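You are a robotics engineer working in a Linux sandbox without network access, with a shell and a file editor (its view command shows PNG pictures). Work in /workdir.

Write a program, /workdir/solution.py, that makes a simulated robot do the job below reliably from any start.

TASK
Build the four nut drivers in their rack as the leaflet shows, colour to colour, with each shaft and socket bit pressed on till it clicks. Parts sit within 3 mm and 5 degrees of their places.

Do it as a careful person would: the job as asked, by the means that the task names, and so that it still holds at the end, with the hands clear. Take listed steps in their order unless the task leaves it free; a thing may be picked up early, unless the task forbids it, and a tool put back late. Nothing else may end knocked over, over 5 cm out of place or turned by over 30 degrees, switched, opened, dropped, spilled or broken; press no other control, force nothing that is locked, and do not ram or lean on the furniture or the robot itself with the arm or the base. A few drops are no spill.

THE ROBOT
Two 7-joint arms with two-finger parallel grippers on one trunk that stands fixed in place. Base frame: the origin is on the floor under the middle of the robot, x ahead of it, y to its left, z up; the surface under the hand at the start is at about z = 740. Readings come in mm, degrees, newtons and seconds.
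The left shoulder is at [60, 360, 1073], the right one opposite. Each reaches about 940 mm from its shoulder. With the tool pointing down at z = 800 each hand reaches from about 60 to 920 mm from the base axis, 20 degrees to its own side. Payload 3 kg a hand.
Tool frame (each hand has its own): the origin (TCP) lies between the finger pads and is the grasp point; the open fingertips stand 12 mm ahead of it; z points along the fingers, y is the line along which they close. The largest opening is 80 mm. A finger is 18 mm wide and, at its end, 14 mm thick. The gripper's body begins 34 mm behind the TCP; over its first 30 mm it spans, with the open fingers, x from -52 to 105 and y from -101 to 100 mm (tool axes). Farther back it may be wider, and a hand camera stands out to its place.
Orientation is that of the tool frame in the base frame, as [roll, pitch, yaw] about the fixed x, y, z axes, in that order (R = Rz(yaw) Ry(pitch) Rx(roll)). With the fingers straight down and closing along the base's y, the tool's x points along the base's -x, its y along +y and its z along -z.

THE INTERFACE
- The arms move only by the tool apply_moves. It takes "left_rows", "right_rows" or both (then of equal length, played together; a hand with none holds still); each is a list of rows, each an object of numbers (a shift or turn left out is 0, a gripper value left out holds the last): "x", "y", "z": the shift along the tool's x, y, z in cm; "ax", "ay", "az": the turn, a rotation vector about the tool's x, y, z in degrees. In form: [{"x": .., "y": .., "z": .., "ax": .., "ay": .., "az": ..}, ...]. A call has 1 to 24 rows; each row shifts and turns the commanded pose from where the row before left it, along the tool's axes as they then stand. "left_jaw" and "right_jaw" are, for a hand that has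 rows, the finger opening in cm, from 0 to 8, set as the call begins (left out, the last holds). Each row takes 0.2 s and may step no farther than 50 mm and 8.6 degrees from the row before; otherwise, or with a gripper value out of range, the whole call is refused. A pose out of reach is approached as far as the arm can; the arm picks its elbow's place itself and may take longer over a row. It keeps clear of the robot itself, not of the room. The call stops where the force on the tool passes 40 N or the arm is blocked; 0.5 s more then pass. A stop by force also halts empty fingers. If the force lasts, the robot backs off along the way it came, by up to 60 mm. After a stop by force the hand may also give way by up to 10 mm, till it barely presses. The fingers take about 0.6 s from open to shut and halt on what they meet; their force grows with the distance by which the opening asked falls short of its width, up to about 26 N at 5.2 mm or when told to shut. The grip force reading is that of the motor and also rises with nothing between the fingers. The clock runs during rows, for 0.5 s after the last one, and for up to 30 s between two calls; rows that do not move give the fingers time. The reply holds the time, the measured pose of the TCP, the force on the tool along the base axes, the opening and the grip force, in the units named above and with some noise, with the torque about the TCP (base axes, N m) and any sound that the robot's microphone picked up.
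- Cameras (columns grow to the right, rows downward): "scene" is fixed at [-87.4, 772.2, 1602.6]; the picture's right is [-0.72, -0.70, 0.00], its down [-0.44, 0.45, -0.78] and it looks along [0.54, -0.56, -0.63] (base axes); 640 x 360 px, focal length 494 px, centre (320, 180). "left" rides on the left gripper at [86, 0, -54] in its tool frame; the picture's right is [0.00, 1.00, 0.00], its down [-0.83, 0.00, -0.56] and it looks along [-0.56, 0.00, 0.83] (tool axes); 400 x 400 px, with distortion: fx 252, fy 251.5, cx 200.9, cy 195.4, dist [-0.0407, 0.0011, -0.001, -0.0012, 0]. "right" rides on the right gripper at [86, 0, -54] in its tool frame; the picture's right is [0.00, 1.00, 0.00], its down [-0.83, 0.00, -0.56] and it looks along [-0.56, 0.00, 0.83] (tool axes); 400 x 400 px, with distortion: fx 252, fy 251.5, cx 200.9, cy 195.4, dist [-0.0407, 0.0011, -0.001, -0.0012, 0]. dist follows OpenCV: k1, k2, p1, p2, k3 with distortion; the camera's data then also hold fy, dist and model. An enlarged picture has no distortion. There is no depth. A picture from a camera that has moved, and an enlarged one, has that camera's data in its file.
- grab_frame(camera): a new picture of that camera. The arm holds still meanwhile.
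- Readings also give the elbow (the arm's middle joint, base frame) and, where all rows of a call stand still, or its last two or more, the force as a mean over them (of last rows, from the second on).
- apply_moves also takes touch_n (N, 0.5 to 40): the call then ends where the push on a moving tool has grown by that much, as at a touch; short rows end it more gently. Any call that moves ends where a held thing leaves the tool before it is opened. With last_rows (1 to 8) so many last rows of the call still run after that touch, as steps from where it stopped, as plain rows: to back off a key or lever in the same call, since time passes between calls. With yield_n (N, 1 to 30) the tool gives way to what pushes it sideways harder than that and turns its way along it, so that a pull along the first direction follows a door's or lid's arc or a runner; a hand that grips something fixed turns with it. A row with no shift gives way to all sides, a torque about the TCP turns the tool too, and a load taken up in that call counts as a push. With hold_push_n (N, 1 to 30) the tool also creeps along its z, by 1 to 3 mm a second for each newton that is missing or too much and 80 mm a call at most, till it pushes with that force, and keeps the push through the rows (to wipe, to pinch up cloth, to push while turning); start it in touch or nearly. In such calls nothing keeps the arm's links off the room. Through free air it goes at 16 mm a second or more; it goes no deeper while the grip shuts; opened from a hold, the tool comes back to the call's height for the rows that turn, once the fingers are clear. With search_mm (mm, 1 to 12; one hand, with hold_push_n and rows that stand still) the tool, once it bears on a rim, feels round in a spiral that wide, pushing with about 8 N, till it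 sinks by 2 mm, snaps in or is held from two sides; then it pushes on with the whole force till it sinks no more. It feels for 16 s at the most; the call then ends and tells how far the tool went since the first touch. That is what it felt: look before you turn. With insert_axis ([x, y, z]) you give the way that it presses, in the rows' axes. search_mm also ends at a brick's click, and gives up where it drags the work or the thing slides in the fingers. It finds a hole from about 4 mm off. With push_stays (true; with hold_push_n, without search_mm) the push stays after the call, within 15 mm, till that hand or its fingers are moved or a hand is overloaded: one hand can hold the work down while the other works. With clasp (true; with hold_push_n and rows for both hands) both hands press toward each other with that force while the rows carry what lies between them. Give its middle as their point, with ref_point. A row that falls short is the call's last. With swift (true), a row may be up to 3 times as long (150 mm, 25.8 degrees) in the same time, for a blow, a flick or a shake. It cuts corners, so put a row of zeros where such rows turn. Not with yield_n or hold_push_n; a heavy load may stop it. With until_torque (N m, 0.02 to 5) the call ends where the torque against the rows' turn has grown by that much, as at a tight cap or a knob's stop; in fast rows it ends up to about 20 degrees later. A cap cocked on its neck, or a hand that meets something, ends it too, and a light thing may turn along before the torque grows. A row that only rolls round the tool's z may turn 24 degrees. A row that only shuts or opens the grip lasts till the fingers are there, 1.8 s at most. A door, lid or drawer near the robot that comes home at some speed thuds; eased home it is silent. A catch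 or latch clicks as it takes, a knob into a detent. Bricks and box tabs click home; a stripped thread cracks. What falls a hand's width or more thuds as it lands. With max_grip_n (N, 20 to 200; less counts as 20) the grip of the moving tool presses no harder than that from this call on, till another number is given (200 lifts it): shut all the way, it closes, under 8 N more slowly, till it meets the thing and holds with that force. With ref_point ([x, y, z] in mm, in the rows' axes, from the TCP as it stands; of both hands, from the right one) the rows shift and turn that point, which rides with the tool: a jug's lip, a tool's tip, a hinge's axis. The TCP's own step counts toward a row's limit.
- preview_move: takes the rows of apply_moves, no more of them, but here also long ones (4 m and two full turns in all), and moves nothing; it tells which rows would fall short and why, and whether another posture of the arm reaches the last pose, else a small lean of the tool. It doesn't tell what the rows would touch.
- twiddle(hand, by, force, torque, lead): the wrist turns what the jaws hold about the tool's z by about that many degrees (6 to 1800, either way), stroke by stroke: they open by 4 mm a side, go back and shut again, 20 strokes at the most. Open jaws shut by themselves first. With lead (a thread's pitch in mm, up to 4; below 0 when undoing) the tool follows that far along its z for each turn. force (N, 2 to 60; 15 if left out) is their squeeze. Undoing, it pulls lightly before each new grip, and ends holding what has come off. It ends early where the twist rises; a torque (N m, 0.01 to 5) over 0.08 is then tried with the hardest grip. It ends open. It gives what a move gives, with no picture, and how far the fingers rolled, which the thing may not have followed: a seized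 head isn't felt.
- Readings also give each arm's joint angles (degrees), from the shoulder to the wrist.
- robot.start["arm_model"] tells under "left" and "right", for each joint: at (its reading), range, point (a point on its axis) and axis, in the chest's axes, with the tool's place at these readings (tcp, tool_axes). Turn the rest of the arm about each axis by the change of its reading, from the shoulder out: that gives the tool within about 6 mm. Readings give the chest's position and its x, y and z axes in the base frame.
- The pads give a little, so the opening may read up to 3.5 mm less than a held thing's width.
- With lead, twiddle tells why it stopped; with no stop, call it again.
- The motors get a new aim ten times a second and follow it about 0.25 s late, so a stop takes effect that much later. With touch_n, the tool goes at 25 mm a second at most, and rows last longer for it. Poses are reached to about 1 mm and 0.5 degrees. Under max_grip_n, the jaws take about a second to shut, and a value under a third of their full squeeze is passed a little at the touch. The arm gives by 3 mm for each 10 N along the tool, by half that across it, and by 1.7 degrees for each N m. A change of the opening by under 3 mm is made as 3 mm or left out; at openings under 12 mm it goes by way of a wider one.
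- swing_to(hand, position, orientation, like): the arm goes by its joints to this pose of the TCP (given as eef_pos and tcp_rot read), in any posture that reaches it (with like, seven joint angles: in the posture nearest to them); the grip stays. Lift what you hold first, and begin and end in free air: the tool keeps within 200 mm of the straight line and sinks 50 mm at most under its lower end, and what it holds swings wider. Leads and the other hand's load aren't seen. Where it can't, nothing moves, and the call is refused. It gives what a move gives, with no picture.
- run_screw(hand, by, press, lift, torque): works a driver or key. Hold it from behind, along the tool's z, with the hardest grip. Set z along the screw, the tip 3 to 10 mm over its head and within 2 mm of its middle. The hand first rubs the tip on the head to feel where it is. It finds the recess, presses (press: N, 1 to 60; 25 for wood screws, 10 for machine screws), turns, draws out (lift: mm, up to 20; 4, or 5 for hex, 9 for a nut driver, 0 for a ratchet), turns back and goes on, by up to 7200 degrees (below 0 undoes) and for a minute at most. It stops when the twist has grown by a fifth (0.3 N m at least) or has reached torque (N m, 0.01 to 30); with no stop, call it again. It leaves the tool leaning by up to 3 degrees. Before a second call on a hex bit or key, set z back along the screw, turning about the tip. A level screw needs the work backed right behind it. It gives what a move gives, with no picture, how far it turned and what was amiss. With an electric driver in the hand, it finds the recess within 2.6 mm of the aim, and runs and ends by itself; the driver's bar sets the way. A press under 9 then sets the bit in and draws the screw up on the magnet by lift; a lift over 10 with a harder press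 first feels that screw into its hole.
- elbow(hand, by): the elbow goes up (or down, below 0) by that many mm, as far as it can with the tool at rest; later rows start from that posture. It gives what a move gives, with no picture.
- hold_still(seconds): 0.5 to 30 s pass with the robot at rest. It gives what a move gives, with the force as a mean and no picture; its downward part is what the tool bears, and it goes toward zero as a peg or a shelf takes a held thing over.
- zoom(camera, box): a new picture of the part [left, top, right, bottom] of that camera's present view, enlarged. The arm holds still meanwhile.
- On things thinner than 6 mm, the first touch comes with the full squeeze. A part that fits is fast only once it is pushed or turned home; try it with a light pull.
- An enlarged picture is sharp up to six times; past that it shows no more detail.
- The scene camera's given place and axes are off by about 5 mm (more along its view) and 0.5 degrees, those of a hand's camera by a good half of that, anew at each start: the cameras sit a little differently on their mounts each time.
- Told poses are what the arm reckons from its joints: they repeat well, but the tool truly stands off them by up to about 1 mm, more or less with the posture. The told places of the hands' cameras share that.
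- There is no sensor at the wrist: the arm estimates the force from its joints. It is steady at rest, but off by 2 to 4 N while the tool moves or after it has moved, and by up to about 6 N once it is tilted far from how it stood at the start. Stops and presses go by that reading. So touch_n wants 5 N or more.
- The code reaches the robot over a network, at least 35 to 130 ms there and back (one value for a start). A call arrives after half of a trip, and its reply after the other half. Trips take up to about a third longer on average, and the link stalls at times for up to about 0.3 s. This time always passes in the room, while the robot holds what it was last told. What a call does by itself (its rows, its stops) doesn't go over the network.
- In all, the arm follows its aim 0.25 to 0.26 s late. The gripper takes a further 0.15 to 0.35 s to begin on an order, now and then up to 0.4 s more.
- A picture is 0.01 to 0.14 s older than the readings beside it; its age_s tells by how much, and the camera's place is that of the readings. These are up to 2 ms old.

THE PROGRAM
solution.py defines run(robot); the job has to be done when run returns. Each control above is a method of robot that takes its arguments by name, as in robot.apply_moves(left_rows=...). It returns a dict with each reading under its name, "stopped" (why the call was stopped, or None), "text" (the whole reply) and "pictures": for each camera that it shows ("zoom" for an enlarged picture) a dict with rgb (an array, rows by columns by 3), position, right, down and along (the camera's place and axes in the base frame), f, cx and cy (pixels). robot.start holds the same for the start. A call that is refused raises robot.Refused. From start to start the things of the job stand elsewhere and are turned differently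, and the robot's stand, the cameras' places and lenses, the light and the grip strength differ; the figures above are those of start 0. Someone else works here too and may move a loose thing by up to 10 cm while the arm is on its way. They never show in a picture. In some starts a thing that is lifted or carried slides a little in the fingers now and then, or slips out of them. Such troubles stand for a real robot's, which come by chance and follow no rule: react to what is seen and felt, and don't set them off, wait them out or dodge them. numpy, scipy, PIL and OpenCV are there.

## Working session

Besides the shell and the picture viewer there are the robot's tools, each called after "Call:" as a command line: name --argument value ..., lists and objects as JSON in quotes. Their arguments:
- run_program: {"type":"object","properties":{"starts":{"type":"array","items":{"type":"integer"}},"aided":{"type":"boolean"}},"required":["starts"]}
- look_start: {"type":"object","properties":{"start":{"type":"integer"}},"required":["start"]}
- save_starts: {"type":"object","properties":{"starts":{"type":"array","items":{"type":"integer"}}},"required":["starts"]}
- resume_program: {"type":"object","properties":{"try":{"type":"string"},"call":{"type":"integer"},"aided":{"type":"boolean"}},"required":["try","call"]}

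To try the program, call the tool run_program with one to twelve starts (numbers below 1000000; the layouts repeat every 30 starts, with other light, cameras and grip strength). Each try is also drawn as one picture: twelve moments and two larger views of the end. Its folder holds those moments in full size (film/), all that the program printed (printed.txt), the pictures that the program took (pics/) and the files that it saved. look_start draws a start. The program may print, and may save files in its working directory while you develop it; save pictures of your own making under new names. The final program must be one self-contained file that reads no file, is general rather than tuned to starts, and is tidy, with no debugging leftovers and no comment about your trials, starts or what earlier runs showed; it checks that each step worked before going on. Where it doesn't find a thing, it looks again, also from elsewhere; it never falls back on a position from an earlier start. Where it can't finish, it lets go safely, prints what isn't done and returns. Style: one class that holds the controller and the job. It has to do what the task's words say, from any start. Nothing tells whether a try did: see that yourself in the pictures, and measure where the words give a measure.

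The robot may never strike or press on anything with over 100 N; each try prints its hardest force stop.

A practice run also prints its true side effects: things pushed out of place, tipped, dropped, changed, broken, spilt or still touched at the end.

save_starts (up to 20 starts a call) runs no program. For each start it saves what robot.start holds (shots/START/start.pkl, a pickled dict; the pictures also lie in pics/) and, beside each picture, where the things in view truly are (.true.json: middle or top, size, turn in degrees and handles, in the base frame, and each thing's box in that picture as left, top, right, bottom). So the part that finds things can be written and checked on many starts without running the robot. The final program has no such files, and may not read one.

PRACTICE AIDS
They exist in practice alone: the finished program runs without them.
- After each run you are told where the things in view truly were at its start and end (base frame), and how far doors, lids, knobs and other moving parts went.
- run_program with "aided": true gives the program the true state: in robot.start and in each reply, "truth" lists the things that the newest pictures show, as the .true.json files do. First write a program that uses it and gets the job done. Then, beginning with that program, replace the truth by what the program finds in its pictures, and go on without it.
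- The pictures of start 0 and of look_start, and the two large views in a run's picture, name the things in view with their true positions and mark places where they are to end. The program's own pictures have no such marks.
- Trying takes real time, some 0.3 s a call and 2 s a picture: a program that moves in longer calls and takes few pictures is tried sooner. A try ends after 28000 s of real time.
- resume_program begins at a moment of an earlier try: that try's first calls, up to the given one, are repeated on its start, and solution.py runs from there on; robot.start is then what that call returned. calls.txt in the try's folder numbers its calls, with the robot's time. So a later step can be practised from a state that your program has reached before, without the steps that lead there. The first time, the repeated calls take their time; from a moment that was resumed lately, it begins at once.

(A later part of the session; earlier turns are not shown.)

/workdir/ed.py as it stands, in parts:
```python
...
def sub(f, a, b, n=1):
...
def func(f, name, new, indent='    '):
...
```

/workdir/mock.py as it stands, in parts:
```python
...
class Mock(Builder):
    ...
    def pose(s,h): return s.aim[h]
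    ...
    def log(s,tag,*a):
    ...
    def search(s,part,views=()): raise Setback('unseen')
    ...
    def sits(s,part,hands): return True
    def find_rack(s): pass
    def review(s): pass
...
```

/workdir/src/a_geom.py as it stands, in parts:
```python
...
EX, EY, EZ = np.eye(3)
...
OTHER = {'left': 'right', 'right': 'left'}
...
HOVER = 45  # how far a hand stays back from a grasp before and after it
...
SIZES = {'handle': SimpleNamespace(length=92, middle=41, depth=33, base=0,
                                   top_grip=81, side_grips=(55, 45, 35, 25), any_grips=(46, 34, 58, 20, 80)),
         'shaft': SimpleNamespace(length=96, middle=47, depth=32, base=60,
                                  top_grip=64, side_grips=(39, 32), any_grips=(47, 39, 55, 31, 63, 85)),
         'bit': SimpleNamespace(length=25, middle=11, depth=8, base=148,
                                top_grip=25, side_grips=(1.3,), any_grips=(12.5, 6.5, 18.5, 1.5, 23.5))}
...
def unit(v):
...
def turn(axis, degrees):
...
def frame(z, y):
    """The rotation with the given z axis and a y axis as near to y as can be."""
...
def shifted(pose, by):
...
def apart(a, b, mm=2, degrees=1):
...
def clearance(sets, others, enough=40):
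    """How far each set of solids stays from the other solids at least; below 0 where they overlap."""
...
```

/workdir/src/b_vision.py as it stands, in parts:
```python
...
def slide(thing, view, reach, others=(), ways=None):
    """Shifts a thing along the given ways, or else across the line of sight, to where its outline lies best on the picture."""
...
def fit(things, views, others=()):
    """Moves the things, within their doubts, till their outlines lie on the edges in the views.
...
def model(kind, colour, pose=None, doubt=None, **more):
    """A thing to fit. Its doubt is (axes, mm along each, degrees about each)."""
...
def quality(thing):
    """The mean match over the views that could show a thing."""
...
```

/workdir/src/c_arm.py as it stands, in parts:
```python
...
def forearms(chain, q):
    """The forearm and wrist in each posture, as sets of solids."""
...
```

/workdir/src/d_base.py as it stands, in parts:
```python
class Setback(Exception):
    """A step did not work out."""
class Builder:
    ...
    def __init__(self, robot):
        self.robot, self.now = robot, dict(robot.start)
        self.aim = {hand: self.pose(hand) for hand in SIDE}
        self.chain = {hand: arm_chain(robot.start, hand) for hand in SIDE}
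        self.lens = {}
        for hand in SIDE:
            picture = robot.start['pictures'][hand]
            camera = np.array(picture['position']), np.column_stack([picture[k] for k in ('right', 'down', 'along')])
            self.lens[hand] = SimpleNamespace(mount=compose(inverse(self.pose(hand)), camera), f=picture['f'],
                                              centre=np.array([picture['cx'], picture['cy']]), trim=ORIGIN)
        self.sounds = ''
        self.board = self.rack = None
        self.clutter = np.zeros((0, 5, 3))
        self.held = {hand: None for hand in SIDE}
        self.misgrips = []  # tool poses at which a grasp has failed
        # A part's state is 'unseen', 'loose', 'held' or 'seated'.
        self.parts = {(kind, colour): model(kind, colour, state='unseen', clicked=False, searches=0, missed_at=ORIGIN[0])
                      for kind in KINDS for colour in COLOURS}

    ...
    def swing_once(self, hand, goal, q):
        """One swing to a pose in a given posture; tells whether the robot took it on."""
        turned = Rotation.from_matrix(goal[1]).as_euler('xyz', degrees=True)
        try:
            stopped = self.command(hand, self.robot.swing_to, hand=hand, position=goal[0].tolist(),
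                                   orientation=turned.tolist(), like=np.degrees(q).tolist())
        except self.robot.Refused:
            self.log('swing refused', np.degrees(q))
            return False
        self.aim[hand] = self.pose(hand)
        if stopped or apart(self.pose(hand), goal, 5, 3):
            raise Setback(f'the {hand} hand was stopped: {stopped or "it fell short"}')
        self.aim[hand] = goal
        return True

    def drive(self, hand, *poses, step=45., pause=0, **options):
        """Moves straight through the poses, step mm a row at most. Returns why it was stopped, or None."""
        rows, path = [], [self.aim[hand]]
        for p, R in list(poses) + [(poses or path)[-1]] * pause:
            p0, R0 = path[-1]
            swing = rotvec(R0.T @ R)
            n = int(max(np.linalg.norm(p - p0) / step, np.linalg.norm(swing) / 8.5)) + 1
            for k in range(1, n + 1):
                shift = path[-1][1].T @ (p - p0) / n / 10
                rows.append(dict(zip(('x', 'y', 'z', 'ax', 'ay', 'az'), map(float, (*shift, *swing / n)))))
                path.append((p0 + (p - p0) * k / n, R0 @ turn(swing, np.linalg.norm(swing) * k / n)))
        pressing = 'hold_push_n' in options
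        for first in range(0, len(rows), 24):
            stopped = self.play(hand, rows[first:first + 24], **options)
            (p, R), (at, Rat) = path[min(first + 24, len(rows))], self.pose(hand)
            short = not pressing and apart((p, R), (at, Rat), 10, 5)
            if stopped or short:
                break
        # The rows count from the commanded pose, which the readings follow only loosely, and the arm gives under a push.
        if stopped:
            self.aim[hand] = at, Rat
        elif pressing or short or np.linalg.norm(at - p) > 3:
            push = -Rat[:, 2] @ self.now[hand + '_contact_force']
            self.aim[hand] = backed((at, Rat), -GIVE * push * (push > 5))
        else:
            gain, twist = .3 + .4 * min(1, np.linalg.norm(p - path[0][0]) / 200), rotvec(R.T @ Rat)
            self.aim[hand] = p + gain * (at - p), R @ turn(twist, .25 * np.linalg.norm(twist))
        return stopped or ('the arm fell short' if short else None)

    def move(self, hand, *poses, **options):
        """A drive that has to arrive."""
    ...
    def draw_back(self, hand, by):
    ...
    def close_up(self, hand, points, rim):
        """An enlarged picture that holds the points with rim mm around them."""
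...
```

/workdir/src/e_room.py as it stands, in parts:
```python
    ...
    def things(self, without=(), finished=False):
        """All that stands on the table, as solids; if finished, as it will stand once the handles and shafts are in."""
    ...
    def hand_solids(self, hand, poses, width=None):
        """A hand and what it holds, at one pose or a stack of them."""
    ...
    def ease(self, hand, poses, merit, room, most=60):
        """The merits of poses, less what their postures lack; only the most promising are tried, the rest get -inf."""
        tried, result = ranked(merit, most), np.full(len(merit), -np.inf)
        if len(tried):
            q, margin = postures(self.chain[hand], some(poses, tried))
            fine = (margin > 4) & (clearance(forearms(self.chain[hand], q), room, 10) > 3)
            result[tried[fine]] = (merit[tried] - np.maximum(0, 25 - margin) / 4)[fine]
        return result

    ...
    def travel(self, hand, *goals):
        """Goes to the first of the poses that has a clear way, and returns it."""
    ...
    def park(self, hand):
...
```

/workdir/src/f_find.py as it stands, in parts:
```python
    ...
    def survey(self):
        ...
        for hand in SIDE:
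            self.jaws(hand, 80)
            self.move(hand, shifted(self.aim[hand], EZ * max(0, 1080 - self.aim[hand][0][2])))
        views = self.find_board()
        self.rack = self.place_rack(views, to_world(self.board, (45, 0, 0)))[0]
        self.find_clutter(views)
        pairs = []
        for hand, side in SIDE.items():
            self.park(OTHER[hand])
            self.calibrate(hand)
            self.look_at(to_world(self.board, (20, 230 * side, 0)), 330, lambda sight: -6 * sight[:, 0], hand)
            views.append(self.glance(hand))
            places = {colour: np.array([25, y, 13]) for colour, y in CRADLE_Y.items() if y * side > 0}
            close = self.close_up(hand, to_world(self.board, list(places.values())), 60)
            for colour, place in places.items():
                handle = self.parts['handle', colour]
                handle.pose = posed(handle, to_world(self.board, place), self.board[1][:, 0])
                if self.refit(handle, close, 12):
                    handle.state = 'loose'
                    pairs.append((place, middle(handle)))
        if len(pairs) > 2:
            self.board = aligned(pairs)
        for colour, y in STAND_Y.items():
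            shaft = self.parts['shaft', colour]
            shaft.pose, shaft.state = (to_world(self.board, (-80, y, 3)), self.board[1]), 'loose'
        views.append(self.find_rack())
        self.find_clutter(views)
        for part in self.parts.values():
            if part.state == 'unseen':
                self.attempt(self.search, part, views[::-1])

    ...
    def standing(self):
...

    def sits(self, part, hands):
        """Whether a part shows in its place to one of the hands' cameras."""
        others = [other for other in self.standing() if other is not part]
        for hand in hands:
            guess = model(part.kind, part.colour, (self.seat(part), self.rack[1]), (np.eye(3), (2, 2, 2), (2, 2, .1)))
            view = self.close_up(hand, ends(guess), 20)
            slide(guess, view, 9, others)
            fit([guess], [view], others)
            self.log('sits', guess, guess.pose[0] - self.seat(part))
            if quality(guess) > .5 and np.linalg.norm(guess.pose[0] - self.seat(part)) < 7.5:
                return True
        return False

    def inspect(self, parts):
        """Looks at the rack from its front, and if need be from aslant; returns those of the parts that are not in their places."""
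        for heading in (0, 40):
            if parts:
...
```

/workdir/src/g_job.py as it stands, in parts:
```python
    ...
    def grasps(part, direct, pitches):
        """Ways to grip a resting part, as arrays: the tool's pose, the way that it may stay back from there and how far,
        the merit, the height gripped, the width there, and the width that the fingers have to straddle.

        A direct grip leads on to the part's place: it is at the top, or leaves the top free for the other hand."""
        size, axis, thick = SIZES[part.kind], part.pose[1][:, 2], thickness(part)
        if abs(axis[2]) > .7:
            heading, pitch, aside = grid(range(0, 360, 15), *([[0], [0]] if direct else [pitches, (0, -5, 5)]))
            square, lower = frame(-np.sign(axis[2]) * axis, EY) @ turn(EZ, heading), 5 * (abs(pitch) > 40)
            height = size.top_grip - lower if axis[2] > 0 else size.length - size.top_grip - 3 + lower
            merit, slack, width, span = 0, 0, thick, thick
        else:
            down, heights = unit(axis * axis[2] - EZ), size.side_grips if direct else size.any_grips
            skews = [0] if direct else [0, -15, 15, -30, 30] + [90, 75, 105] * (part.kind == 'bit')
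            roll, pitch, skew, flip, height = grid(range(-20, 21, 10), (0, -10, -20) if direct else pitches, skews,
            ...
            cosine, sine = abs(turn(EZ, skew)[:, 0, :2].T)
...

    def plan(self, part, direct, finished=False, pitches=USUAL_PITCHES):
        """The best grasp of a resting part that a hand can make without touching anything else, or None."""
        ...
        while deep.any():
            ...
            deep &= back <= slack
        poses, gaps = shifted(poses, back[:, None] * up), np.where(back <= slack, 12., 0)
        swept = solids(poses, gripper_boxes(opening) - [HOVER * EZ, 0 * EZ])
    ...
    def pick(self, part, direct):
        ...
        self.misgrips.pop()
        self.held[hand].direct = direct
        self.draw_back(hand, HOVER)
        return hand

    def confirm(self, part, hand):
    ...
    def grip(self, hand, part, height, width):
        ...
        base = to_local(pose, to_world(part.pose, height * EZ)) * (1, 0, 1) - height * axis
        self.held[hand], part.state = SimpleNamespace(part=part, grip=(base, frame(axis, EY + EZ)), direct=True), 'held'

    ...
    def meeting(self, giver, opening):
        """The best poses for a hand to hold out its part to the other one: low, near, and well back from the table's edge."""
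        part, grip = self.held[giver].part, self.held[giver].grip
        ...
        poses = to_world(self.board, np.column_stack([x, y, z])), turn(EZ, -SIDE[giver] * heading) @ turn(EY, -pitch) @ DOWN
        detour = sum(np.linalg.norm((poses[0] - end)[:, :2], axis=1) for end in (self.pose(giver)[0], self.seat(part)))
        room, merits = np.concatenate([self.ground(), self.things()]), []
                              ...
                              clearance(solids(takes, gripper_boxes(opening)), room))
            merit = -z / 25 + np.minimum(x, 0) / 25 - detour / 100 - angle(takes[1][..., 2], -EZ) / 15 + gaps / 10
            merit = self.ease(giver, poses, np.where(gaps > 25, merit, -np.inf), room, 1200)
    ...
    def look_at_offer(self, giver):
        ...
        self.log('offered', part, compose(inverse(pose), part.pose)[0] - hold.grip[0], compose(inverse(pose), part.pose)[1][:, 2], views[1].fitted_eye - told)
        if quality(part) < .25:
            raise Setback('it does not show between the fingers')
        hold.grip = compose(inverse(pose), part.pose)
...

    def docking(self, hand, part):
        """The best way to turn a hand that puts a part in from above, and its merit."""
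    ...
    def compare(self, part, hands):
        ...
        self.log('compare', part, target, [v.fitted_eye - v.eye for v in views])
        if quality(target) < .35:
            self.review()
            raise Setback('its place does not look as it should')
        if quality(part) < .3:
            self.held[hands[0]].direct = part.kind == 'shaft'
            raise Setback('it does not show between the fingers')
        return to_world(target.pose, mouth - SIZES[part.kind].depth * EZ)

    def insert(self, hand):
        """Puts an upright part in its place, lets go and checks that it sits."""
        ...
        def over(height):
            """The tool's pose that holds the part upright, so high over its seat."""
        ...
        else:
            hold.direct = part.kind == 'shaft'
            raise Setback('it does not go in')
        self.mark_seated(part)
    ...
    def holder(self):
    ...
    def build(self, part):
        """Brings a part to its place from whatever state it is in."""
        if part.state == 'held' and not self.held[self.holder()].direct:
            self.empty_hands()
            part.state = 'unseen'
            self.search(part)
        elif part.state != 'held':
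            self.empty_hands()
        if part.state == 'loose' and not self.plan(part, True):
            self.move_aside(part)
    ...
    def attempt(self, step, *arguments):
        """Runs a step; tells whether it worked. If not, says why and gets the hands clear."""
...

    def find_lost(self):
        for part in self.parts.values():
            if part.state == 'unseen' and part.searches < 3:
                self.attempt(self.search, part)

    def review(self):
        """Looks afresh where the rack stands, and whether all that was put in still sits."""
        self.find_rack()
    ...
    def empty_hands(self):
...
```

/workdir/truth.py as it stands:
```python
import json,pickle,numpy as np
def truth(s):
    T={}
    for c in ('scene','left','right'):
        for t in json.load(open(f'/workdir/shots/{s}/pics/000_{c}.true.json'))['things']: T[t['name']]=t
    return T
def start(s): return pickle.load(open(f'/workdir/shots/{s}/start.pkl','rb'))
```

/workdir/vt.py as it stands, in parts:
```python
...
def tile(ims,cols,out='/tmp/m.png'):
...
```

```bash
cd /workdir && cat > /tmp/e.py <<'EOF'
from ed import *
# 1. approach from the front
sub('g_job', """        self.park(OTHER[hand])
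        self.travel(hand, over(depth + 30))
        hands""", """        self.park(OTHER[hand])
        if np.linalg.norm((self.pose(hand)[0] - seat)[:2]) > 40:
            self.travel(hand, shifted(over(depth + 30), self.porch(part) - seat), over(depth + 30))
        self.travel(hand, over(depth + 30))
        hands""")
sub('g_job', """    def docking(self, hand, part):""", """    def porch(self, part):
        \"\"\"From where a part comes to its place: a thin one from the front, as it could not be fetched from between the handles.\"\"\"
        return self.seat(part) - 75 * self.rack[1][:, 0] * (part.kind != 'handle')

    def docking(self, hand, part):""")
# 3. meeting
sub('g_job', "for end in (self.pose(giver)[0], self.seat(part)))", "for end in (self.pose(giver)[0], self.porch(part)))")
sub('g_job', "merit = -z / 25 + np.minimum(x, 0) / 25 - detour", "merit = -(z + np.maximum(0, -x) + np.maximum(0, y - 120)) / 25 - detour")
sub('g_job', "well back from the table's edge.\"\"\"", "well back from the table's edges.\"\"\"")
# 2. aside
sub('g_job', "[pitches, (0, -5, 5)]))", "[pitches, (0, -3, 3, -6, 6, -10, 10)]))")
sub('g_job', "            merit, slack, width, span = 0, 0, thick, thick\n",
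 "            merit = np.where(abs(aside) < abs(turn(EY, pitch)[:, 0]) @ (9, 0, 12) - 2.9, 0, -np.inf)\n            slack, width, span = 0, thick, thick\n")
sub('g_job', "np.where(back <= slack, 12., 0)", "np.where((back <= slack) & np.isfinite(worth), 12., 0)")
# 4. forearm
sub('e_room', """            fine = (margin > 4) & (clearance(forearms(self.chain[hand], q), room, 10) > 3)
            result[tried[fine]] = (merit[tried] - np.maximum(0, 25 - margin) / 4)[fine]""",
"""            gaps = clearance(forearms(self.chain[hand], q), room, 20)
            fine = (margin > 4) & (gaps > 8)
            result[tried[fine]] = (merit[tried] - np.maximum(0, 25 - margin) / 4 - (20 - gaps) / 4)[fine]""")
# 5. lift
sub('g_job', """        self.held[hand].direct = direct
        self.draw_back(hand, HOVER)
        return hand
""", """        self.held[hand].chances *= direct
        self.lift(hand)
        return hand

    def lift(self, hand):
        \"\"\"Raises a part that has just been gripped: straight up or back along the fingers, whichever is clearer.\"\"\"
        p, R = self.aim[hand]
        steps = np.linspace(HOVER / 15, HOVER, 15)[:, None]

        def room_for(way):
            return clearance(self.hand_solids(hand, (p + steps * way, np.tile(R, (len(steps), 1, 1)))), self.things(), 4).sum()

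        way = max((EZ, unit(EZ - R[:, 2]), -R[:, 2]), key=room_for)
        self.move(hand, (p + 12 * way, R), step=6)
        self.move(hand, (p + HOVER * way, R), step=20)
""")
# 6. chances, review
sub('g_job', """        self.held[hand], part.state = SimpleNamespace(part=part, grip=(base, frame(axis, EY + EZ)), direct=True), 'held'""",
"""        # A shaft gets a second chance to go in, because it cannot be stood on the board to be gripped afresh.
        self.held[hand] = SimpleNamespace(part=part, grip=(base, frame(axis, EY + EZ)), chances=1 + (part.kind == 'shaft'))
        part.state = 'held'""")
sub('g_job', """        if quality(target) < .35:
            self.review()
            raise Setback('its place does not look as it should')
        if quality(part) < .3:
            self.held[hands[0]].direct = part.kind == 'shaft'
            raise Setback('it does not show between the fingers')
""", """        if quality(target) < .35:
            raise self.lost_chance(hands[0], 'its place does not look as it should')
        if quality(part) < .3:
            raise self.lost_chance(hands[0], 'it does not show between the fingers')
""")
sub('g_job', """            hold.direct = part.kind == 'shaft'
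            raise Setback('it does not go in')""", """            raise self.lost_chance(hand, 'it does not go in')""")
sub('g_job', """    def insert(self, hand):""", """    def lost_chance(self, hand, why):
        self.held[hand].chances -= 1
        self.in_doubt = True
        return Setback(why)

    def insert(self, hand):""")
sub('g_job', """        if quality(part) < .25:
            raise Setback('it does not show between the fingers')""", """        if quality(part) < .25:
            raise self.lost_chance(giver, 'it does not show between the fingers')""")
sub('g_job', """        if part.state == 'held' and not self.held[self.holder()].direct:
            self.empty_hands()
            part.state = 'unseen'
            self.search(part)
        elif part.state != 'held':
            self.empty_hands()
        if part.state == 'loose' and not self.plan(part, True):""", """        if self.holder() and not (part.state == 'held' and self.held[self.holder()].chances):
            spare = self.held[self.holder()].part
            self.empty_hands()
            spare.state = 'unseen'
            self.find_lost()
        if part.state == 'loose' and not self.plan(part, True):""")
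sub('g_job', """    def find_lost(self):
        for part""", """    def find_lost(self):
        \"\"\"With empty hands, looks afresh at the rack if that is in doubt, and for each part whose place is not known.\"\"\"
        if self.holder():
            return
        if self.in_doubt:
            self.attempt(self.review)
        for part""")
sub('g_job', """        self.find_rack()
        for part in self.inspect(""", """        self.in_doubt = False
        self.find_rack()
        for part in self.inspect(""")
sub('d_base', """        self.board = self.rack = None
""", """        self.board = self.rack = None
        self.in_doubt = False  # whether the rack, or what is in it, may have been moved
""")
sub('d_base', """        if stopped or apart(self.pose(hand), goal, 5, 3):
""", """        self.in_doubt |= bool(stopped)
        if stopped or apart(self.pose(hand), goal, 5, 3):
""")
sub('d_base', """        if stopped:
            raise Setback(f'the {hand} hand was stopped: {stopped}')""", """        if stopped:
            self.in_doubt = True
            raise Setback(f'the {hand} hand was stopped: {stopped}')""")
# 7. sits
func('f_find', 'sits', '''    def sits(self, part, hands):
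        """Whether a part shows to one of the hands' cameras in its place, and not just standing on the rim."""
        others, seat, size = [other for other in self.standing() if other is not part], self.seat(part), SIZES[part.kind]
        for hand in hands:
            view = self.close_up(hand, seat + np.outer([0, size.length + size.depth / 2], EZ), 20)
            guesses = [model(part.kind, part.colour, (seat + rise * EZ, self.rack[1]), (np.eye(3), (2, 2, 2), (2, 2, .1)))
                       for rise in (0, size.depth)]
            for guess in guesses:
                slide(guess, view, 9, others)
                fit([guess], [view], others)
            guess = max(guesses, key=quality)
            self.log('sits', guess, guess.pose[0] - seat, [quality(g) for g in guesses])
            if quality(guess) > .5 and np.linalg.norm(guess.pose[0] - seat) < 7.5:
                return True
        return False
''')
EOF
PYTHONPATH=. python /tmp/e.py; grep -n "direct" src/*.py mock.py drop.py dev.py | grep -v directions | cut -c1-170; cat rp.py rp2.py vt.py
```

```text
src/b_vision.py:111:    """The outline of straight edges, each given as (from, to, the direction that leaves the dark side)."""
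src/d_base.py:61:        (p, R), direct = forward(chain, q)[:2], forward(chain, np.linspace(q[0], q[-1], n))[0]
src/d_base.py:63:                or min(p[0, 2], p[-1, 2]) - p[:, 2].min() > 35 or np.linalg.norm(p - direct, axis=1).max() > 14
src/d_base.py:206:        """Notes the direction, in the frame of the tool at a pose, in which a thing shows; tells whether it does."""
src/g_job.py:5:    def grasps(part, direct, pitches):
src/g_job.py:9:        A direct grip leads on to the part's place: it is at the top, or leaves the top free for the other hand."""
src/g_job.py:12:            heading, pitch, aside = grid(range(0, 360, 15), *([[0], [0]] if direct else [pitches, (0, -3, 3, -6, 6, -10, 10)]))
src/g_job.py:18:            down, heights = unit(axis * axis[2] - EZ), size.side_grips if direct else size.any_grips
src/g_job.py:19:            skews = [0] if direct else [0, -15, 15, -30, 30] + [90, 75, 105] * (part.kind == 'bit')
src/g_job.py:20:            roll, pitch, skew, flip, height = grid(range(-20, 21, 10), (0, -10, -20) if direct else pitches, skews,
src/g_job.py:21:                                                   [0] if direct else [0, 180], heights)
src/g_job.py:26:            slack = 8.9 if direct else abs(turn(EY, pitch)[:, 2]) @ (9, 0, 12) - 3.1
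src/g_job.py:32:        return poses, -(R if direct else square)[..., 2], *np.broadcast_arrays(*values)
src/g_job.py:34:    def plan(self, part, direct, finished=False, pitches=USUAL_PITCHES):
src/g_job.py:38:        poses, *values = self.grasps(part, direct, pitches)
src/g_job.py:60:            if direct:
src/g_job.py:68:        return best if best or direct or finished or pitches is ALL_PITCHES else self.plan(part, False, False, ALL_PITCHES)
src/g_job.py:70:    def pick(self, part, direct):
src/g_job.py:73:            plan = self.plan(part, direct)
src/g_job.py:77:            self.log('plan', part, hand, direct, plan.merit, compose(part.pose, inverse(plan.grip)), plan.opening, plan.height, plan.grip[0])
src/g_job.py:90:        self.held[hand].chances *= direct
src/g_job.py:165:        """The best poses for setting a held part down on the board, such that it can then be taken directly."""
"""Replay of recorded vision calls: python rp.py RUNS TAGS [-v]"""
import sys; ARGS=sys.argv[1:]; sys.argv[0]='vt.py'; exec(open('/workdir/vt.py').read().split("if __name__=='__main__'")[0])
import re, collections, os
def tname(c,k): return '%s %s %s'%(c,'socket' if k=='bit' else 'driver',k)
def cases(runs,tags):
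    for r in runs:
        for d in sorted(glob.glob('/workdir/runs/%03d_start*'%int(r))):
            key='%d.%s'%(int(r),d.split('start')[-1])
            for l in open(d+'/log.txt'):
                m=re.match(r'#(\d+) v(\d+) t(\d+) (\w+): <(\w+) (\w+) (\w*) .*?m \[(.*?)\]',l)
                if m and m.group(4) in tags: yield key,int(m.group(2)),m.group(4),m.group(5),m.group(6),m.group(7),len(m.group(8).split(','))
def replay(key,n,tag,colour,kind,state,nv):
    views=[V(key,k) for k in range(n-nv+1,n+1)]; b=offline(views[0].world); rec=[]
    for p in b.parts.values(): p.shape=profile(p.kind,p.colour)
    b.log=lambda t,*a: rec.append((t,copy.deepcopy(a))); q=list(views); b.close_up=lambda *a: q.pop(0); part=b.parts[kind,colour]
    b.review=lambda: None
    ok=True
    try:
        if tag=='refit':
            if part.pose is None: return None
            ok=b.refit(part,views[0],12)
        if tag=='offered': b.look_at_offer(views[0].hand)
        if tag=='compare': b.compare(part,[v.hand for v in views])
        if tag=='sits': ok=b.sits(part,[views[0].hand])
    except Setback: ok=False
    a=[x for t,x in rec if t==tag][-1]; thing=a[0]; t=views[-1].truth.get(tname(colour,kind))
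    err=ends(thing).mean(0)-t['centre']; terr=None
    if tag=='compare':
        tg=a[1]; tt=views[-1].truth[tname(colour,'handle' if kind=='shaft' else 'shaft')]['centre'] if kind!='handle' else np.array(views[-1].truth['driver rack']['centre'])+(0,HOLE_Y[colour],0)
        terr=(to_world(tg.pose,tg.pivot if kind=='handle' else EZ*(46 if kind=='shaft' else 108))-tt)
    return SimpleNamespace(key=key,n=n,tag=tag,colour=colour,kind=kind,ok=ok,thing=thing,err=err,terr=terr,args=a,views=views)
def summary(res,verbose=False):
    g=collections.defaultdict(list)
    for r in res: g[r.tag,r.kind,r.colour].append(r)
    for k in sorted(g):
        R=g[k]; M=np.array([[m if m is not None else np.nan for m in (r.thing.match+[None])[:2]] for r in R])
        e=np.array([np.linalg.norm((r.err-(r.terr if r.terr is not None else 0))[:2]) for r in R])
        s='%-8s %-6s %-6s n%3d fail %d  m mean %s min %s  exy med %.1f max %.1f'%(*k,len(R),sum(not r.ok for r in R),np.nanmean(M,0),np.nanmin(M,0),np.median(e),e.max())
        if k[0]=='compare': Q=[quality(r.args[1]) for r in R]; s+=' target %.2f min %.2f'%(np.mean(Q),min(Q))
        print(s)
if __name__=='__main__':
    res=[r for r in (replay(*c) for c in cases(ARGS[0].split(','),ARGS[1].split(','))) if r]
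    summary(res)
    if '-v' in ARGS:
        for r in res:
            if not r.ok or quality(r.thing)<.5 or np.linalg.norm(r.err[:2])>4: print(r.key,r.n,r.tag,r.colour,r.kind,r.ok,np.array(r.thing.match,float),r.err)
import sys; A2=sys.argv[1:]; sys.argv=['x']; exec(open('/workdir/rp.py').read().split("if __name__=='__main__':\n    res")[0])
def ident(key,ns,colour,verbose=True):
    views=[V(key,n) for n in ns]; b=offline(views[-1].world); rec=[]
    for (k,c),p in b.parts.items():
        q=model(k,c); p.shape=q.shape; p.pivot=q.pivot
    b.log=lambda t,*a: rec.append((t,copy.deepcopy(a))); seen=[]
    for v in views:
        f=b.strays(v,colour)
        if not f: return print(key,ns,'no blob')
        seen.append(max(f,key=lambda o:o.size.prod()*np.exp(-angle(o.sight,v.axes[2]*0+rays(v,[200,200]))/4)))
    ok=b.recognise(colour,views,seen)
    if not rec: return print(key,ns,'no guess')
    g=rec[-1][1][0]; t=views[-1].truth.get(tname(colour,g.kind),{'centre':np.zeros(3),'tilt':-1})
    print(key,ns,rec[-1][0],colour,g.kind,'ax',g.pose[1][:,2],'tilt',t['tilt'],'q %.2f'%quality(g),'err',ends(g).mean(0)-t['centre'],fmt(rec[0][1][1]),'%.2f'%rec[0][1][2])
    return g,views
if __name__=='__main__' and A2:
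    for c in cases(A2[0].split(','),['identify']):
        if len(A2)<2 or c[4]==A2[1] : ident(c[0],list(range(c[1]-c[6]+1,c[1]+1)),c[3])
import json,time,pickle,glob
for _f in sorted(glob.glob('/workdir/src/*.py')): pass
exec(''.join(open(_f).read() for _f in sorted(glob.glob('/workdir/src/*.py')))+open('/workdir/dev.py').read())
np.set_printoptions(precision=2,suppress=True,linewidth=170)
def draw(view,things,S=2):
    I=cv2.resize(np.ascontiguousarray(view.rgb[...,::-1]).astype(np.uint8),None,fx=S,fy=S,interpolation=cv2.INTER_CUBIC)
    e=view.eye; view.eye=getattr(view,'fitted_eye',e)
    for t in things:
        _,_,px,ac,_,_=outline(t,view,things)
        for p in px: cv2.circle(I,tuple(int(round(v)) for v in ((p+.5)*S-.5)*4),4,(255,255,255) if t.colour!='dark' else (0,255,0),-1,cv2.LINE_AA,2)
    view.eye=e
    return I
def wire(I,view,S,col=(255,0,255),k=1):
    sg=np.column_stack(grid(*[(-1,1)]*3))
    for s in S:
        c=s[0]+sg*s[1]@s[2:]
        if ((c-view.eye)@view.axes[2]).min()<10: continue
        p=(project(view,c)*k).round().astype(int)
        for i in range(8):
            for b in (1,2,4):
                if not i&b: cv2.line(I,tuple(map(int,p[i])),tuple(map(int,p[i|b])),col,1,cv2.LINE_AA)
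    return I
def tile(ims,cols,out='/tmp/m.png'):
    while len(ims)%cols: ims.append(np.zeros_like(ims[0]))
    cv2.imwrite(out,np.vstack([np.hstack(ims[i:i+cols]) for i in range(0,len(ims),cols)]))
def rundir(run):
    r,_,st=str(run).partition('.'); return glob.glob('/workdir/runs/%03d_start%s'%(int(r),st or '*'))[0]
def V(run,n):
    d=pickle.load(open(rundir(run)+'/v%03d.pkl'%n,'rb')); d['rgb']=cv2.imdecode(d['rgb'],1).astype(np.float32); return SimpleNamespace(**d)
def bgr(v): return np.ascontiguousarray(v.rgb[...,::-1]).astype(np.uint8)
def offline(state):
    b=Builder.__new__(Builder); b.__dict__.update(state); b.log=lambda tag,*a: print(tag,*[fmt(x) for x in a]); b.sounds=''; b.misgrips=[]; return b
def label(I,t):
    cv2.putText(I,str(t),(4,16),0,.55,(0,0,0),3); cv2.putText(I,str(t),(4,16),0,.55,(255,255,255),1); return I
if __name__=='__main__':
    import sys
    run=sys.argv[1]; cols=int(sys.argv[2]); ns=[]
    for a in sys.argv[3:]:
        if '.' in a: run=a
        else: ns+=[(run,n) for n in range(int(a.split('-')[0]),int(a.split('-')[-1])+1)]
    tile([label(bgr(V(r,n)),'%s %d %s'%(r,n,V(r,n).hand)) for r,n in ns],cols)
```

```bash
cd /workdir && python sm.py 29.82 160 262 | cut -c1-230 | head -70; cat mock.py drop.py
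```

```text
#164 v47 t278 DROP: <yellow handle held [619.4 3.3 891.8] ax [-0. -0.2 0.9] m [np.float64(0.4), np.float64(0.8)]> right ([603. -62.1 913.] [176.1 2.4 -149.]) TRUE [602.0, -60.0, 880.0] tilt 4 err [17.4 61.9 16.7]
#166 v47 t280 SETBACK: build it slipped out of the fingers
#169 v48 t283 sits: <yellow handle [593.5 -88.3 801.4] ax [0. 0. 1.] m [np.float64(0.0)]> [-1.3 -0.5 -1.5] TRUE [602.0, -57.0, 841.0] tilt 0 err [-8.4 -31.3 -34.5]
#171 v49 t286 sits: <yellow handle [594.2 -86.6 803.4] ax [-0. 0. 1.] m [np.float64(0.0)]> [-0.6 1.1 0.4] TRUE [602.0, -57.0, 841.0] tilt 0 err [-7.7 -29.5 -32.5]
#173 v50 t290 strays: <yellow handle unseen [603.2 -62.2 740.] ax [1. 0. 0.] m [np.float64(0.4), np.float64(0.8)]> [[0.4 [522.7 -100.3 757.]] [0.7 [427.6 -152.7 757.]]] TRUE [602.0, -57.0, 841.0] tilt 0 err [6.2 -5.2 -101.]
#179 v52 t299 identify: <yellow handle [600.5 -57.9 806.1] ax [-0. 0. -1.] m [np.float64(0.7), np.float64(0.7)]> [[s 0.3] [s 0.3] [h 0.4] [h 0.7]] 0.0 TRUE [603.0, -57.0, 841.0] tilt 0 err [-2.4 -0.9 -39.8]
#179 v52 t299 found: <yellow handle [600.2 -58.4 806.5] ax [-0. 0. -1.] m [np.float64(0.7), np.float64(0.4)]> TRUE [603.0, -57.0, 841.0] tilt 0 err [-2.8 -1.3 -39.4]
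#179 v52 t299 plan: <yellow handle loose [600.2 -58.4 806.5] ax [-0. 0. -1.] m [np.float64(0.4), np.float64(0.8)]> right True 1.5 ([600.3 -58.5 839.5] [179.7 -0.3 -180.]) 38.0 8 [0. -0. -8.] TRUE [603.0, -57.0, 841.0] tilt 0 err [
#184 v53 t306 refit: <yellow handle loose [610.2 -57.2 806.6] ax [-0.0 0. -1.] m [np.float64(0.7)]> ([600.4 -58.6 847.5] [179.8 -0.3 161.4]) TRUE [603.0, -57.0, 841.0] tilt 0 err [7.2 -0.2 -39.3]
#184 v53 t306 plan: <yellow handle loose [610.2 -57.2 806.6] ax [-0.0 0. -1.] m [np.float64(0.7)]> right True 1.5 ([610.5 -57.2 839.6] [180. -0.4 -180.]) 38.0 8 [0. 0. -8.] TRUE [603.0, -57.0, 841.0] tilt 0 err [7.2 -0.2 -39.3]
#187 v54 t308 refit: <yellow handle loose [605.4 -57.2 806.5] ax [-0.0 0. -1.] m [np.float64(0.7)]> ([610.6 -57.2 847.6] [-179.9 -0.4 161.6]) TRUE [603.0, -57.0, 841.0] tilt 0 err [2.4 -0.2 -39.4]
#187 v54 t308 plan: <yellow handle loose [605.4 -57.2 806.5] ax [-0.0 0. -1.] m [np.float64(0.7)]> right True 1.5 ([605.8 -57.3 839.5] [179.9 -0.7 -180.]) 38.0 8 [0. -0. -8.] TRUE [603.0, -57.0, 841.0] tilt 0 err [2.4 -0.2 -39.4]
#190 v55 t310 refit: <yellow handle loose [607.8 -57.3 806.5] ax [-0.0 -0. -1.] m [np.float64(0.7)]> ([606. -57.3 847.5] [-179.8 -0.7 161.5]) TRUE [603.0, -57.0, 841.0] tilt 0 err [4.7 -0.3 -39.4]
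#193 v55 t314 touched: right [609.9 -57.3 852.6] [180.0 -0.9 -179.9] F [-0.5 -1.1 0.9] w 38.4 STOP7
#195 v55 t317 touched: right [609.5 -57.0 852.7] [180.0 -0.9 -179.9] F [0.2 -2.4 1.1] w 38.4 STOP5
#196 v55 t318 SETBACK: build the fingers met something
#198 v55 t320 plan: <yellow handle loose [607.8 -57.3 806.5] ax [-0.0 -0. -1.] m [np.float64(0.7)]> right True 1.4 ([608.3 -57.3 839.5] [-179.7 -0.9 165.]) 38.0 8 [0. 0. -8.] TRUE [603.0, -57.0, 841.0] tilt 0 err [4.7 -0.3 -39.4]
#200 v56 t321 refit: <yellow handle loose [606.5 -58.4 806.6] ax [-0.0 -0. -1.] m [np.float64(0.8)]> ([608.5 -57.3 847.5] [-179.7 -0.9 161.6]) TRUE [603.0, -57.0, 841.0] tilt 0 err [3.4 -1.4 -39.3]
#202 v56 t324 touched: right [608.1 -58.6 852.8] [-179.8 -0.3 165.0] F [-0.3 -0.7 1.1] w 38.4 STOP8
#204 v56 t327 touched: right [607.3 -58.3 852.8] [180.0 -0.7 165.0] F [0.8 -1.7 1.5] w 38.4 STOP5
#205 v56 t327 SETBACK: build the fingers met something
#207 v56 t329 plan: <yellow handle loose [606.5 -58.4 806.6] ax [-0.0 -0. -1.] m [np.float64(0.8)]> right True 1.5 ([606.8 -58.4 839.6] [-179.7 -0.5 150.]) 38.0 8 [0. 0. -8.] TRUE [603.0, -57.0, 841.0] tilt 0 err [3.4 -1.4 -39.3]
#210 v57 t332 refit: <yellow handle loose [607.0 -59.3 806.6] ax [-0.0 -0. -1.] m [np.float64(0.8)]> ([606.9 -58.4 847.6] [-179.8 -0.6 161.6]) TRUE [603.0, -57.0, 841.0] tilt 0 err [3.9 -2.4 -39.3]
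#212 v57 t335 touched: right [608.1 -58.8 852.7] [-179.5 -0.5 150.1] F [-0.5 -2.3 2.6] w 38.4 STOP6
#214 v57 t337 touched: right [608.6 -59.0 852.6] [-179.5 -0.5 150.1] F [0.8 -3.0 0.8] w 38.4 STOP5
#215 v57 t338 SETBACK: build the fingers met something
#217 v57 t340 plan: <green handle loose [573.2 -333.1 761.9] ax [1. 0. 0.0] m [np.float64(0.8)]> right True -5.8 ([587.2 -333.1 764.0] [180. 0.6 -179.9]) 38.0 55.0 [55. -0. 2.] TRUE [580.0, -330.0, 762.0] tilt 90 err [-1.7 -3.1 -0
#220 v58 t343 refit: <green handle loose [575.4 -329.8 761.6] ax [1. -0. -0.0] m [np.float64(0.8)]> ([532.2 -333.1 761.4] [0.2 -89.4 179.9]) TRUE [580.0, -330.0, 762.0] tilt 90 err [0.4 0.1 -0.4]
#220 v58 t343 refit: <green handle loose [575.4 -329.8 761.6] ax [1. -0. -0.0] m [np.float64(0.8)]> ([534.2 -333.1 761.4] [0.2 -89.4 179.9]) TRUE [580.0, -330.0, 762.0] tilt 90 err [0.4 0.1 -0.4]
#223 v58 t348 grip: right [589.6 -329.9 763.2] [180.0 -0.3 180.0] F [-0.5 -1.7 2.3] w 24.6
#225 v58 t350 meeting: [([568.2 -240.4 909.] [-180. 88. -90.])] -4.4
#234 v59 t364 slid: <green handle held [568.3 -239.4 894.7] ax [0. 0.0 1.] m [np.float64(0.8)]> 0 0.8 TRUE [568.0, -239.0, 900.0] tilt 2 err [0.3 -0.2 -0.2]
#235 v60 t364 offered: <green handle held [567.3 -239.9 895.2] ax [0.0 0.0 1.] m [np.float64(0.7), np.float64(0.9)]> [-0.4 1.0 0.0] [-1. -0. -0.0] [0.0 -2.7 0.4] TRUE [568.0, -239.0, 900.0] tilt 2 err [-0.6 -0.8 0.2]
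#238 v60 t369 grip: left [567.1 -236.4 934.7] [178.4 0.4 -0.6] F [0.4 -0.2 0.8] w 24.9
#244 v60 t380 DROP: <green handle held [567.2 -237.1 894.7] ax [0.0 0.0 1.] m [np.float64(0.7), np.float64(0.9)]> left ([591.5 -164.2 909.5] [-179.8 0.4 116.]) TRUE [591.0, -163.0, 875.0] tilt 0 err [-23.7 -74.0 24.7]
#246 v60 t383 SETBACK: build it slipped out of the fingers
#251 v61 t392 sits: <green handle [592.7 -161.6 799.3] ax [0. -0.0 1.] m [np.float64(0.4)]> [-2.7 -9.4 -3.6] TRUE [593.0, -162.0, 841.0] tilt 0 err [-0.2 0.3 -36.6]
#253 v62 t394 sits: <green handle [597.7 -156.3 802.9] ax [0.0 -0.0 1.] m [np.float64(0.5)]> [2.0 -4.2 -0.1] TRUE [593.0, -162.0, 841.0] tilt 0 err [4.7 5.6 -33.1]
#253 v62 t394 plan: <red handle loose [573.4 -397.8 761.9] ax [1. 0.0 0.0] m [np.float64(0.8)]> right True -0.2 ([587.4 -397.7 764.0] [180. 0.7 -179.7]) 38.0 55.0 [55. -0. 2.] TRUE [580.0, -395.0, 762.0] tilt 90 err [-1.5 -2.8 -0.
#256 v63 t398 refit: <red handle loose [575.9 -395.0 761.6] ax [1. 0.0 -0.0] m [np.float64(0.8)]> ([532.4 -398.0 761.4] [0.1 -89.3 -179.8]) TRUE [580.0, -395.0, 762.0] tilt 90 err [0.9 -0.0 -0.3]
#256 v63 t398 refit: <red handle loose [575.9 -395.0 761.7] ax [1. 0.0 -0.0] m [np.float64(0.8)]> ([536.9 -398.0 761.4] [0.1 -89.3 -179.8]) TRUE [580.0, -395.0, 762.0] tilt 90 err [0.9 -0.0 -0.3]
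#259 v63 t402 grip: right [589.9 -394.9 763.6] [180.0 -0.1 -179.7] F [-0.3 -1.3 0.2] w 24.6
#261 v63 t405 meeting: [([568.2 -240.4 909.] [-180. 88. -130.])] -6.2
from vt import *
import truth as TR
W=V(21,29).world
class Mock(Builder):
    def __init__(s,n,verbose=False,rng=None):
        s.__dict__.update(copy.deepcopy({k:W[k] for k in ('lens','chain')})); s.verbose=verbose; s.events=[]; s.n=n
        T=TR.truth(n); s.sounds=''; s.misgrips=[]; s.held={h:None for h in SIDE}; s.t=0; s.q={}; s.w={h:80 for h in SIDE}; s.aim={}; s.low=99
        r=np.array(T['driver rack']['centre'],float); s.rack=(np.array([r[0],r[1],749.]),np.eye(3)); s.board=shifted(s.rack,-45*EX)
        L=T.get('nut driver leaflet',{'yaw':-90,'centre':r+(268,0,0)}); Rl=turn(EZ,L['yaw']+90); foot=(np.array([L['centre'][0],L['centre'][1],740.])-Rl@[98,0,0]*1,Rl)
        s.clutter=np.concatenate([solids((foot[0],foot[1]@turn(EY,26)),[((-1,-218,-5),(10,218,305))]),solids(foot,[((60,-218,0),(200,218,120))])])
        s.parts={(k,c):model(k,c,state='loose',searches=0,missed_at=np.zeros(3),clicked=True) for k in KINDS for c in COLOURS}
        for c in COLOURS:
            h=s.parts['handle',c]; h.pose=posed(h,to_world(s.board,(25,CRADLE_Y[c],13)),EX)
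            s.parts['shaft',c].pose=(to_world(s.board,(-80,STAND_Y[c],3)),np.eye(3))
            b=s.parts['bit',c]; t=T[c+' socket bit']; a=turn(EZ,t['yaw'])@turn(EY,t['tilt'])@EZ
            if rng is not None and t['tilt']==90: a=turn(EZ,rng.uniform(0,360))@a
            p=np.array(t['centre'],float)
            if t['tilt']==90: p[2]=(749 if p[2]>752 else 740)+BIT_RADIUS[c]
            b.pose=posed(b,p-1.5*a,a)
        for h in SIDE:
            s.aim[h]=PARK[h]; s.q[h]=postures(s.chain[h],some(s.aim[h],None))[0]
    def pose(s,h): return s.aim[h]
    def joints(s,h): return s.q[h]
    def width(s,h): return s.w[h]
    def log(s,tag,*a):
        if s.verbose: print('t%.0f'%s.t,tag,*[fmt(x) for x in a])
        if tag=='SETBACK': s.events.append('%s:%s:%s'%(s.cur,a[0],a[1]))
        if tag=='put down': s.events.append('relay %s %.0f'%(s.cur,s.pm))
        if tag=='plan' and a[2] and a[3]<-9: s.events.append('hard %s %.0f'%(a[0].colour[0]+a[0].kind[0],a[3]))
        if tag=='plan': s.pm=a[3]; s.cur=a[0].colour[0]+a[0].kind[0]
        if tag=='observer' and not np.isfinite(a[1]): s.events.append('no observer '+s.cur)
    cur=''
    def say(s,*a): pass
    def survey(s): pass
    def search(s,part,views=()): raise Setback('unseen')
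    def jaws(s,h,o):
        if o: s.w[h]=o; s.t+=1.1
    def grip(s,h,part,height,width):
        s.w[h]=width-.5; s.t+=1.2; super().grip(h,part,height,width)
    def swing(s,h,pose,q):
        q=q[-1]
        s.t+=np.degrees(abs(q-s.q[h])).max()/40+.6; s.aim[h]=pose; s.q[h]=q[None]
    def drive(s,h,*poses,step=45.,pause=0,**o):
        for p in poses:
            s.t+=.2*(int(np.linalg.norm(p[0]-s.aim[h][0])/step)+1)
            q,m=solve(s.chain[h],some(p,None),s.q[h],8)
            if m[0]<0: return 'short'
            s.aim[h]=p; s.q[h]=q
        s.t+=.6
    def confirm(s,part,h): pass
    def look_at_offer(s,g): pass
    def check_grip(s,g): pass
    def compare(s,part,hands): return s.seat(part)
    def press(s,h,over,highest): s.move(h,over(0),step=2); return True
    def sits(s,part,hands): return True
    def find_rack(s): pass
    def review(s): pass
    def glance(s,h): pass
    robot=SimpleNamespace(Refused=KeyError)
if __name__=='__main__':
    for n in map(int,sys.argv[1:]) if len(sys.argv)>1 else range(28):
        m=Mock(n,len(sys.argv)==2); t=time.time(); m.work()
        print(n,'t %.0f cpu %.0f'%(m.t,time.time()-t),[c[0]+k[0] for (k,c),p in m.parts.items() if p.state!='seated'],list(dict.fromkeys(m.events)),flush=True)
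def why(n):
    class M(Mock):
        def route(s,hand,goal):
            way=super().route(hand,goal)
            if way: return way
            else:
                room=s.room(hand); chain=s.chain[hand]; qg,m=postures(chain,some(goal,None))
                print(n,s.cur,hand,traceback.extract_stack()[-3].name,traceback.extract_stack()[-4].name,'from',fmt(s.aim[hand]),np.degrees(s.q[hand]).round(),'to',fmt(goal),np.degrees(qg).round(),m,'other',s.aim[OTHER[hand]][0])
                A=s.exits(hand,s.aim[hand],s.joints(hand),room); B=s.exits(hand,goal,qg,room)
                print(' exits',[int(a[0]) for a in A],[int(a[0]) for a in B],'gaps',s.gaps(hand,s.q[hand],room),s.gaps(hand,qg,room))
                r=[]
                for (_,a,qa),(_,b,qb) in itertools.product(A,B):
                    q=np.linspace(qa,qb,40); p=forward(chain,q)[0]; along=unit(b[0]-a[0]); aside=p-a[0]-np.outer(np.clip((p-a[0])@along,0,np.linalg.norm(b[0]-a[0])),along)
                    r.append((int(s.gaps(hand,q,room).min()),int(np.linalg.norm(aside,axis=1).max()),int(p[:,2].min()-min(a[0][2],b[0][2]))))
                print(' ',sorted(r)[::-1][:8]); raise KeyboardInterrupt
    try: M(n).work()
    except KeyboardInterrupt: pass
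import sys; sys.path.insert(0,'/workdir')
from mock import *
def trial(n,kind,where,rng):
    m=Mock(n); lvl=KINDS.index(kind); ci=rng.integers(4); c=COLOURS[ci]
    for (k,cc),p in m.parts.items():
        if KINDS.index(k)<lvl or k==kind and COLOURS.index(cc)<ci: m.mark_seated(p)
    p=m.parts[kind,c]; r=thickness(p)/2; L=SIZES[kind].length; p.pose=None
    for _ in range(300):
        a=turn(EZ,rng.uniform(0,360))@EX; x,y=rng.uniform(-130,130),rng.uniform(-320,320)
        if where!='any':
            a=turn(EZ,rng.normal(0,8)+rng.choice([90,-90]))@EX; e=r+abs(a[0])*L/2+.5
            if where=='stand back': x,y=-66+e,rng.uniform(40,230)
            if where=='stand front': x,y=-94-e,rng.uniform(40,230)
            if where=='foot': x,y=3-e,rng.uniform(-140,140)
            if where=='wall': x,y=23-e,rng.uniform(-128,128)
            if where=='back wall': x,y=67+e,rng.uniform(-128,128)
            if where=='board front': x,y=-120-e,rng.uniform(-300,300)
            if where=='board back': x,y=120+e,rng.uniform(-300,300)
            if where.startswith('top'): x,y=45+rng.uniform(-20,20),rng.uniform(-125,125); a=turn(EZ,rng.uniform(0,360))@EX
        at=to_world(m.board,(x,y,60 if where.startswith('top') else 12)); at[2]=m.floor(at)+r
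        if where=='top standing': at[2]+=L/2-r; a=EZ*rng.choice([1,-1])
        pose=posed(p,at+a*(SIZES[kind].middle-L/2),a)
        if clearance(solids((pose[0],frame(a,EZ)),bounds(p.shape))[None],np.concatenate([m.things(),m.ground()]))[0]>-.3: break
    else: return None
    p.pose=pose
    return 1 if (m.plan(p,True) or m.plan(p,False)) else 100*bool(abs(a[2])<.5 and m.plan_shove(p))
if __name__=='__main__':
    rng=np.random.default_rng(0)
    for kind in sys.argv[1:]:
        for where in ('top','top standing','any','stand back','stand front','foot','wall','back wall','board front','board back'):
            t=time.time(); R=[trial(int(rng.integers(30)),kind,where,rng) for _ in range(30 if where=='any' else 10)]; R=[r for r in R if r is not None]
            print(kind,where,'%d/%d'%(sum(R)%100,len(R)),"shove",sum(R)//100,'%.0fs'%(time.time()-t),flush=True)
```

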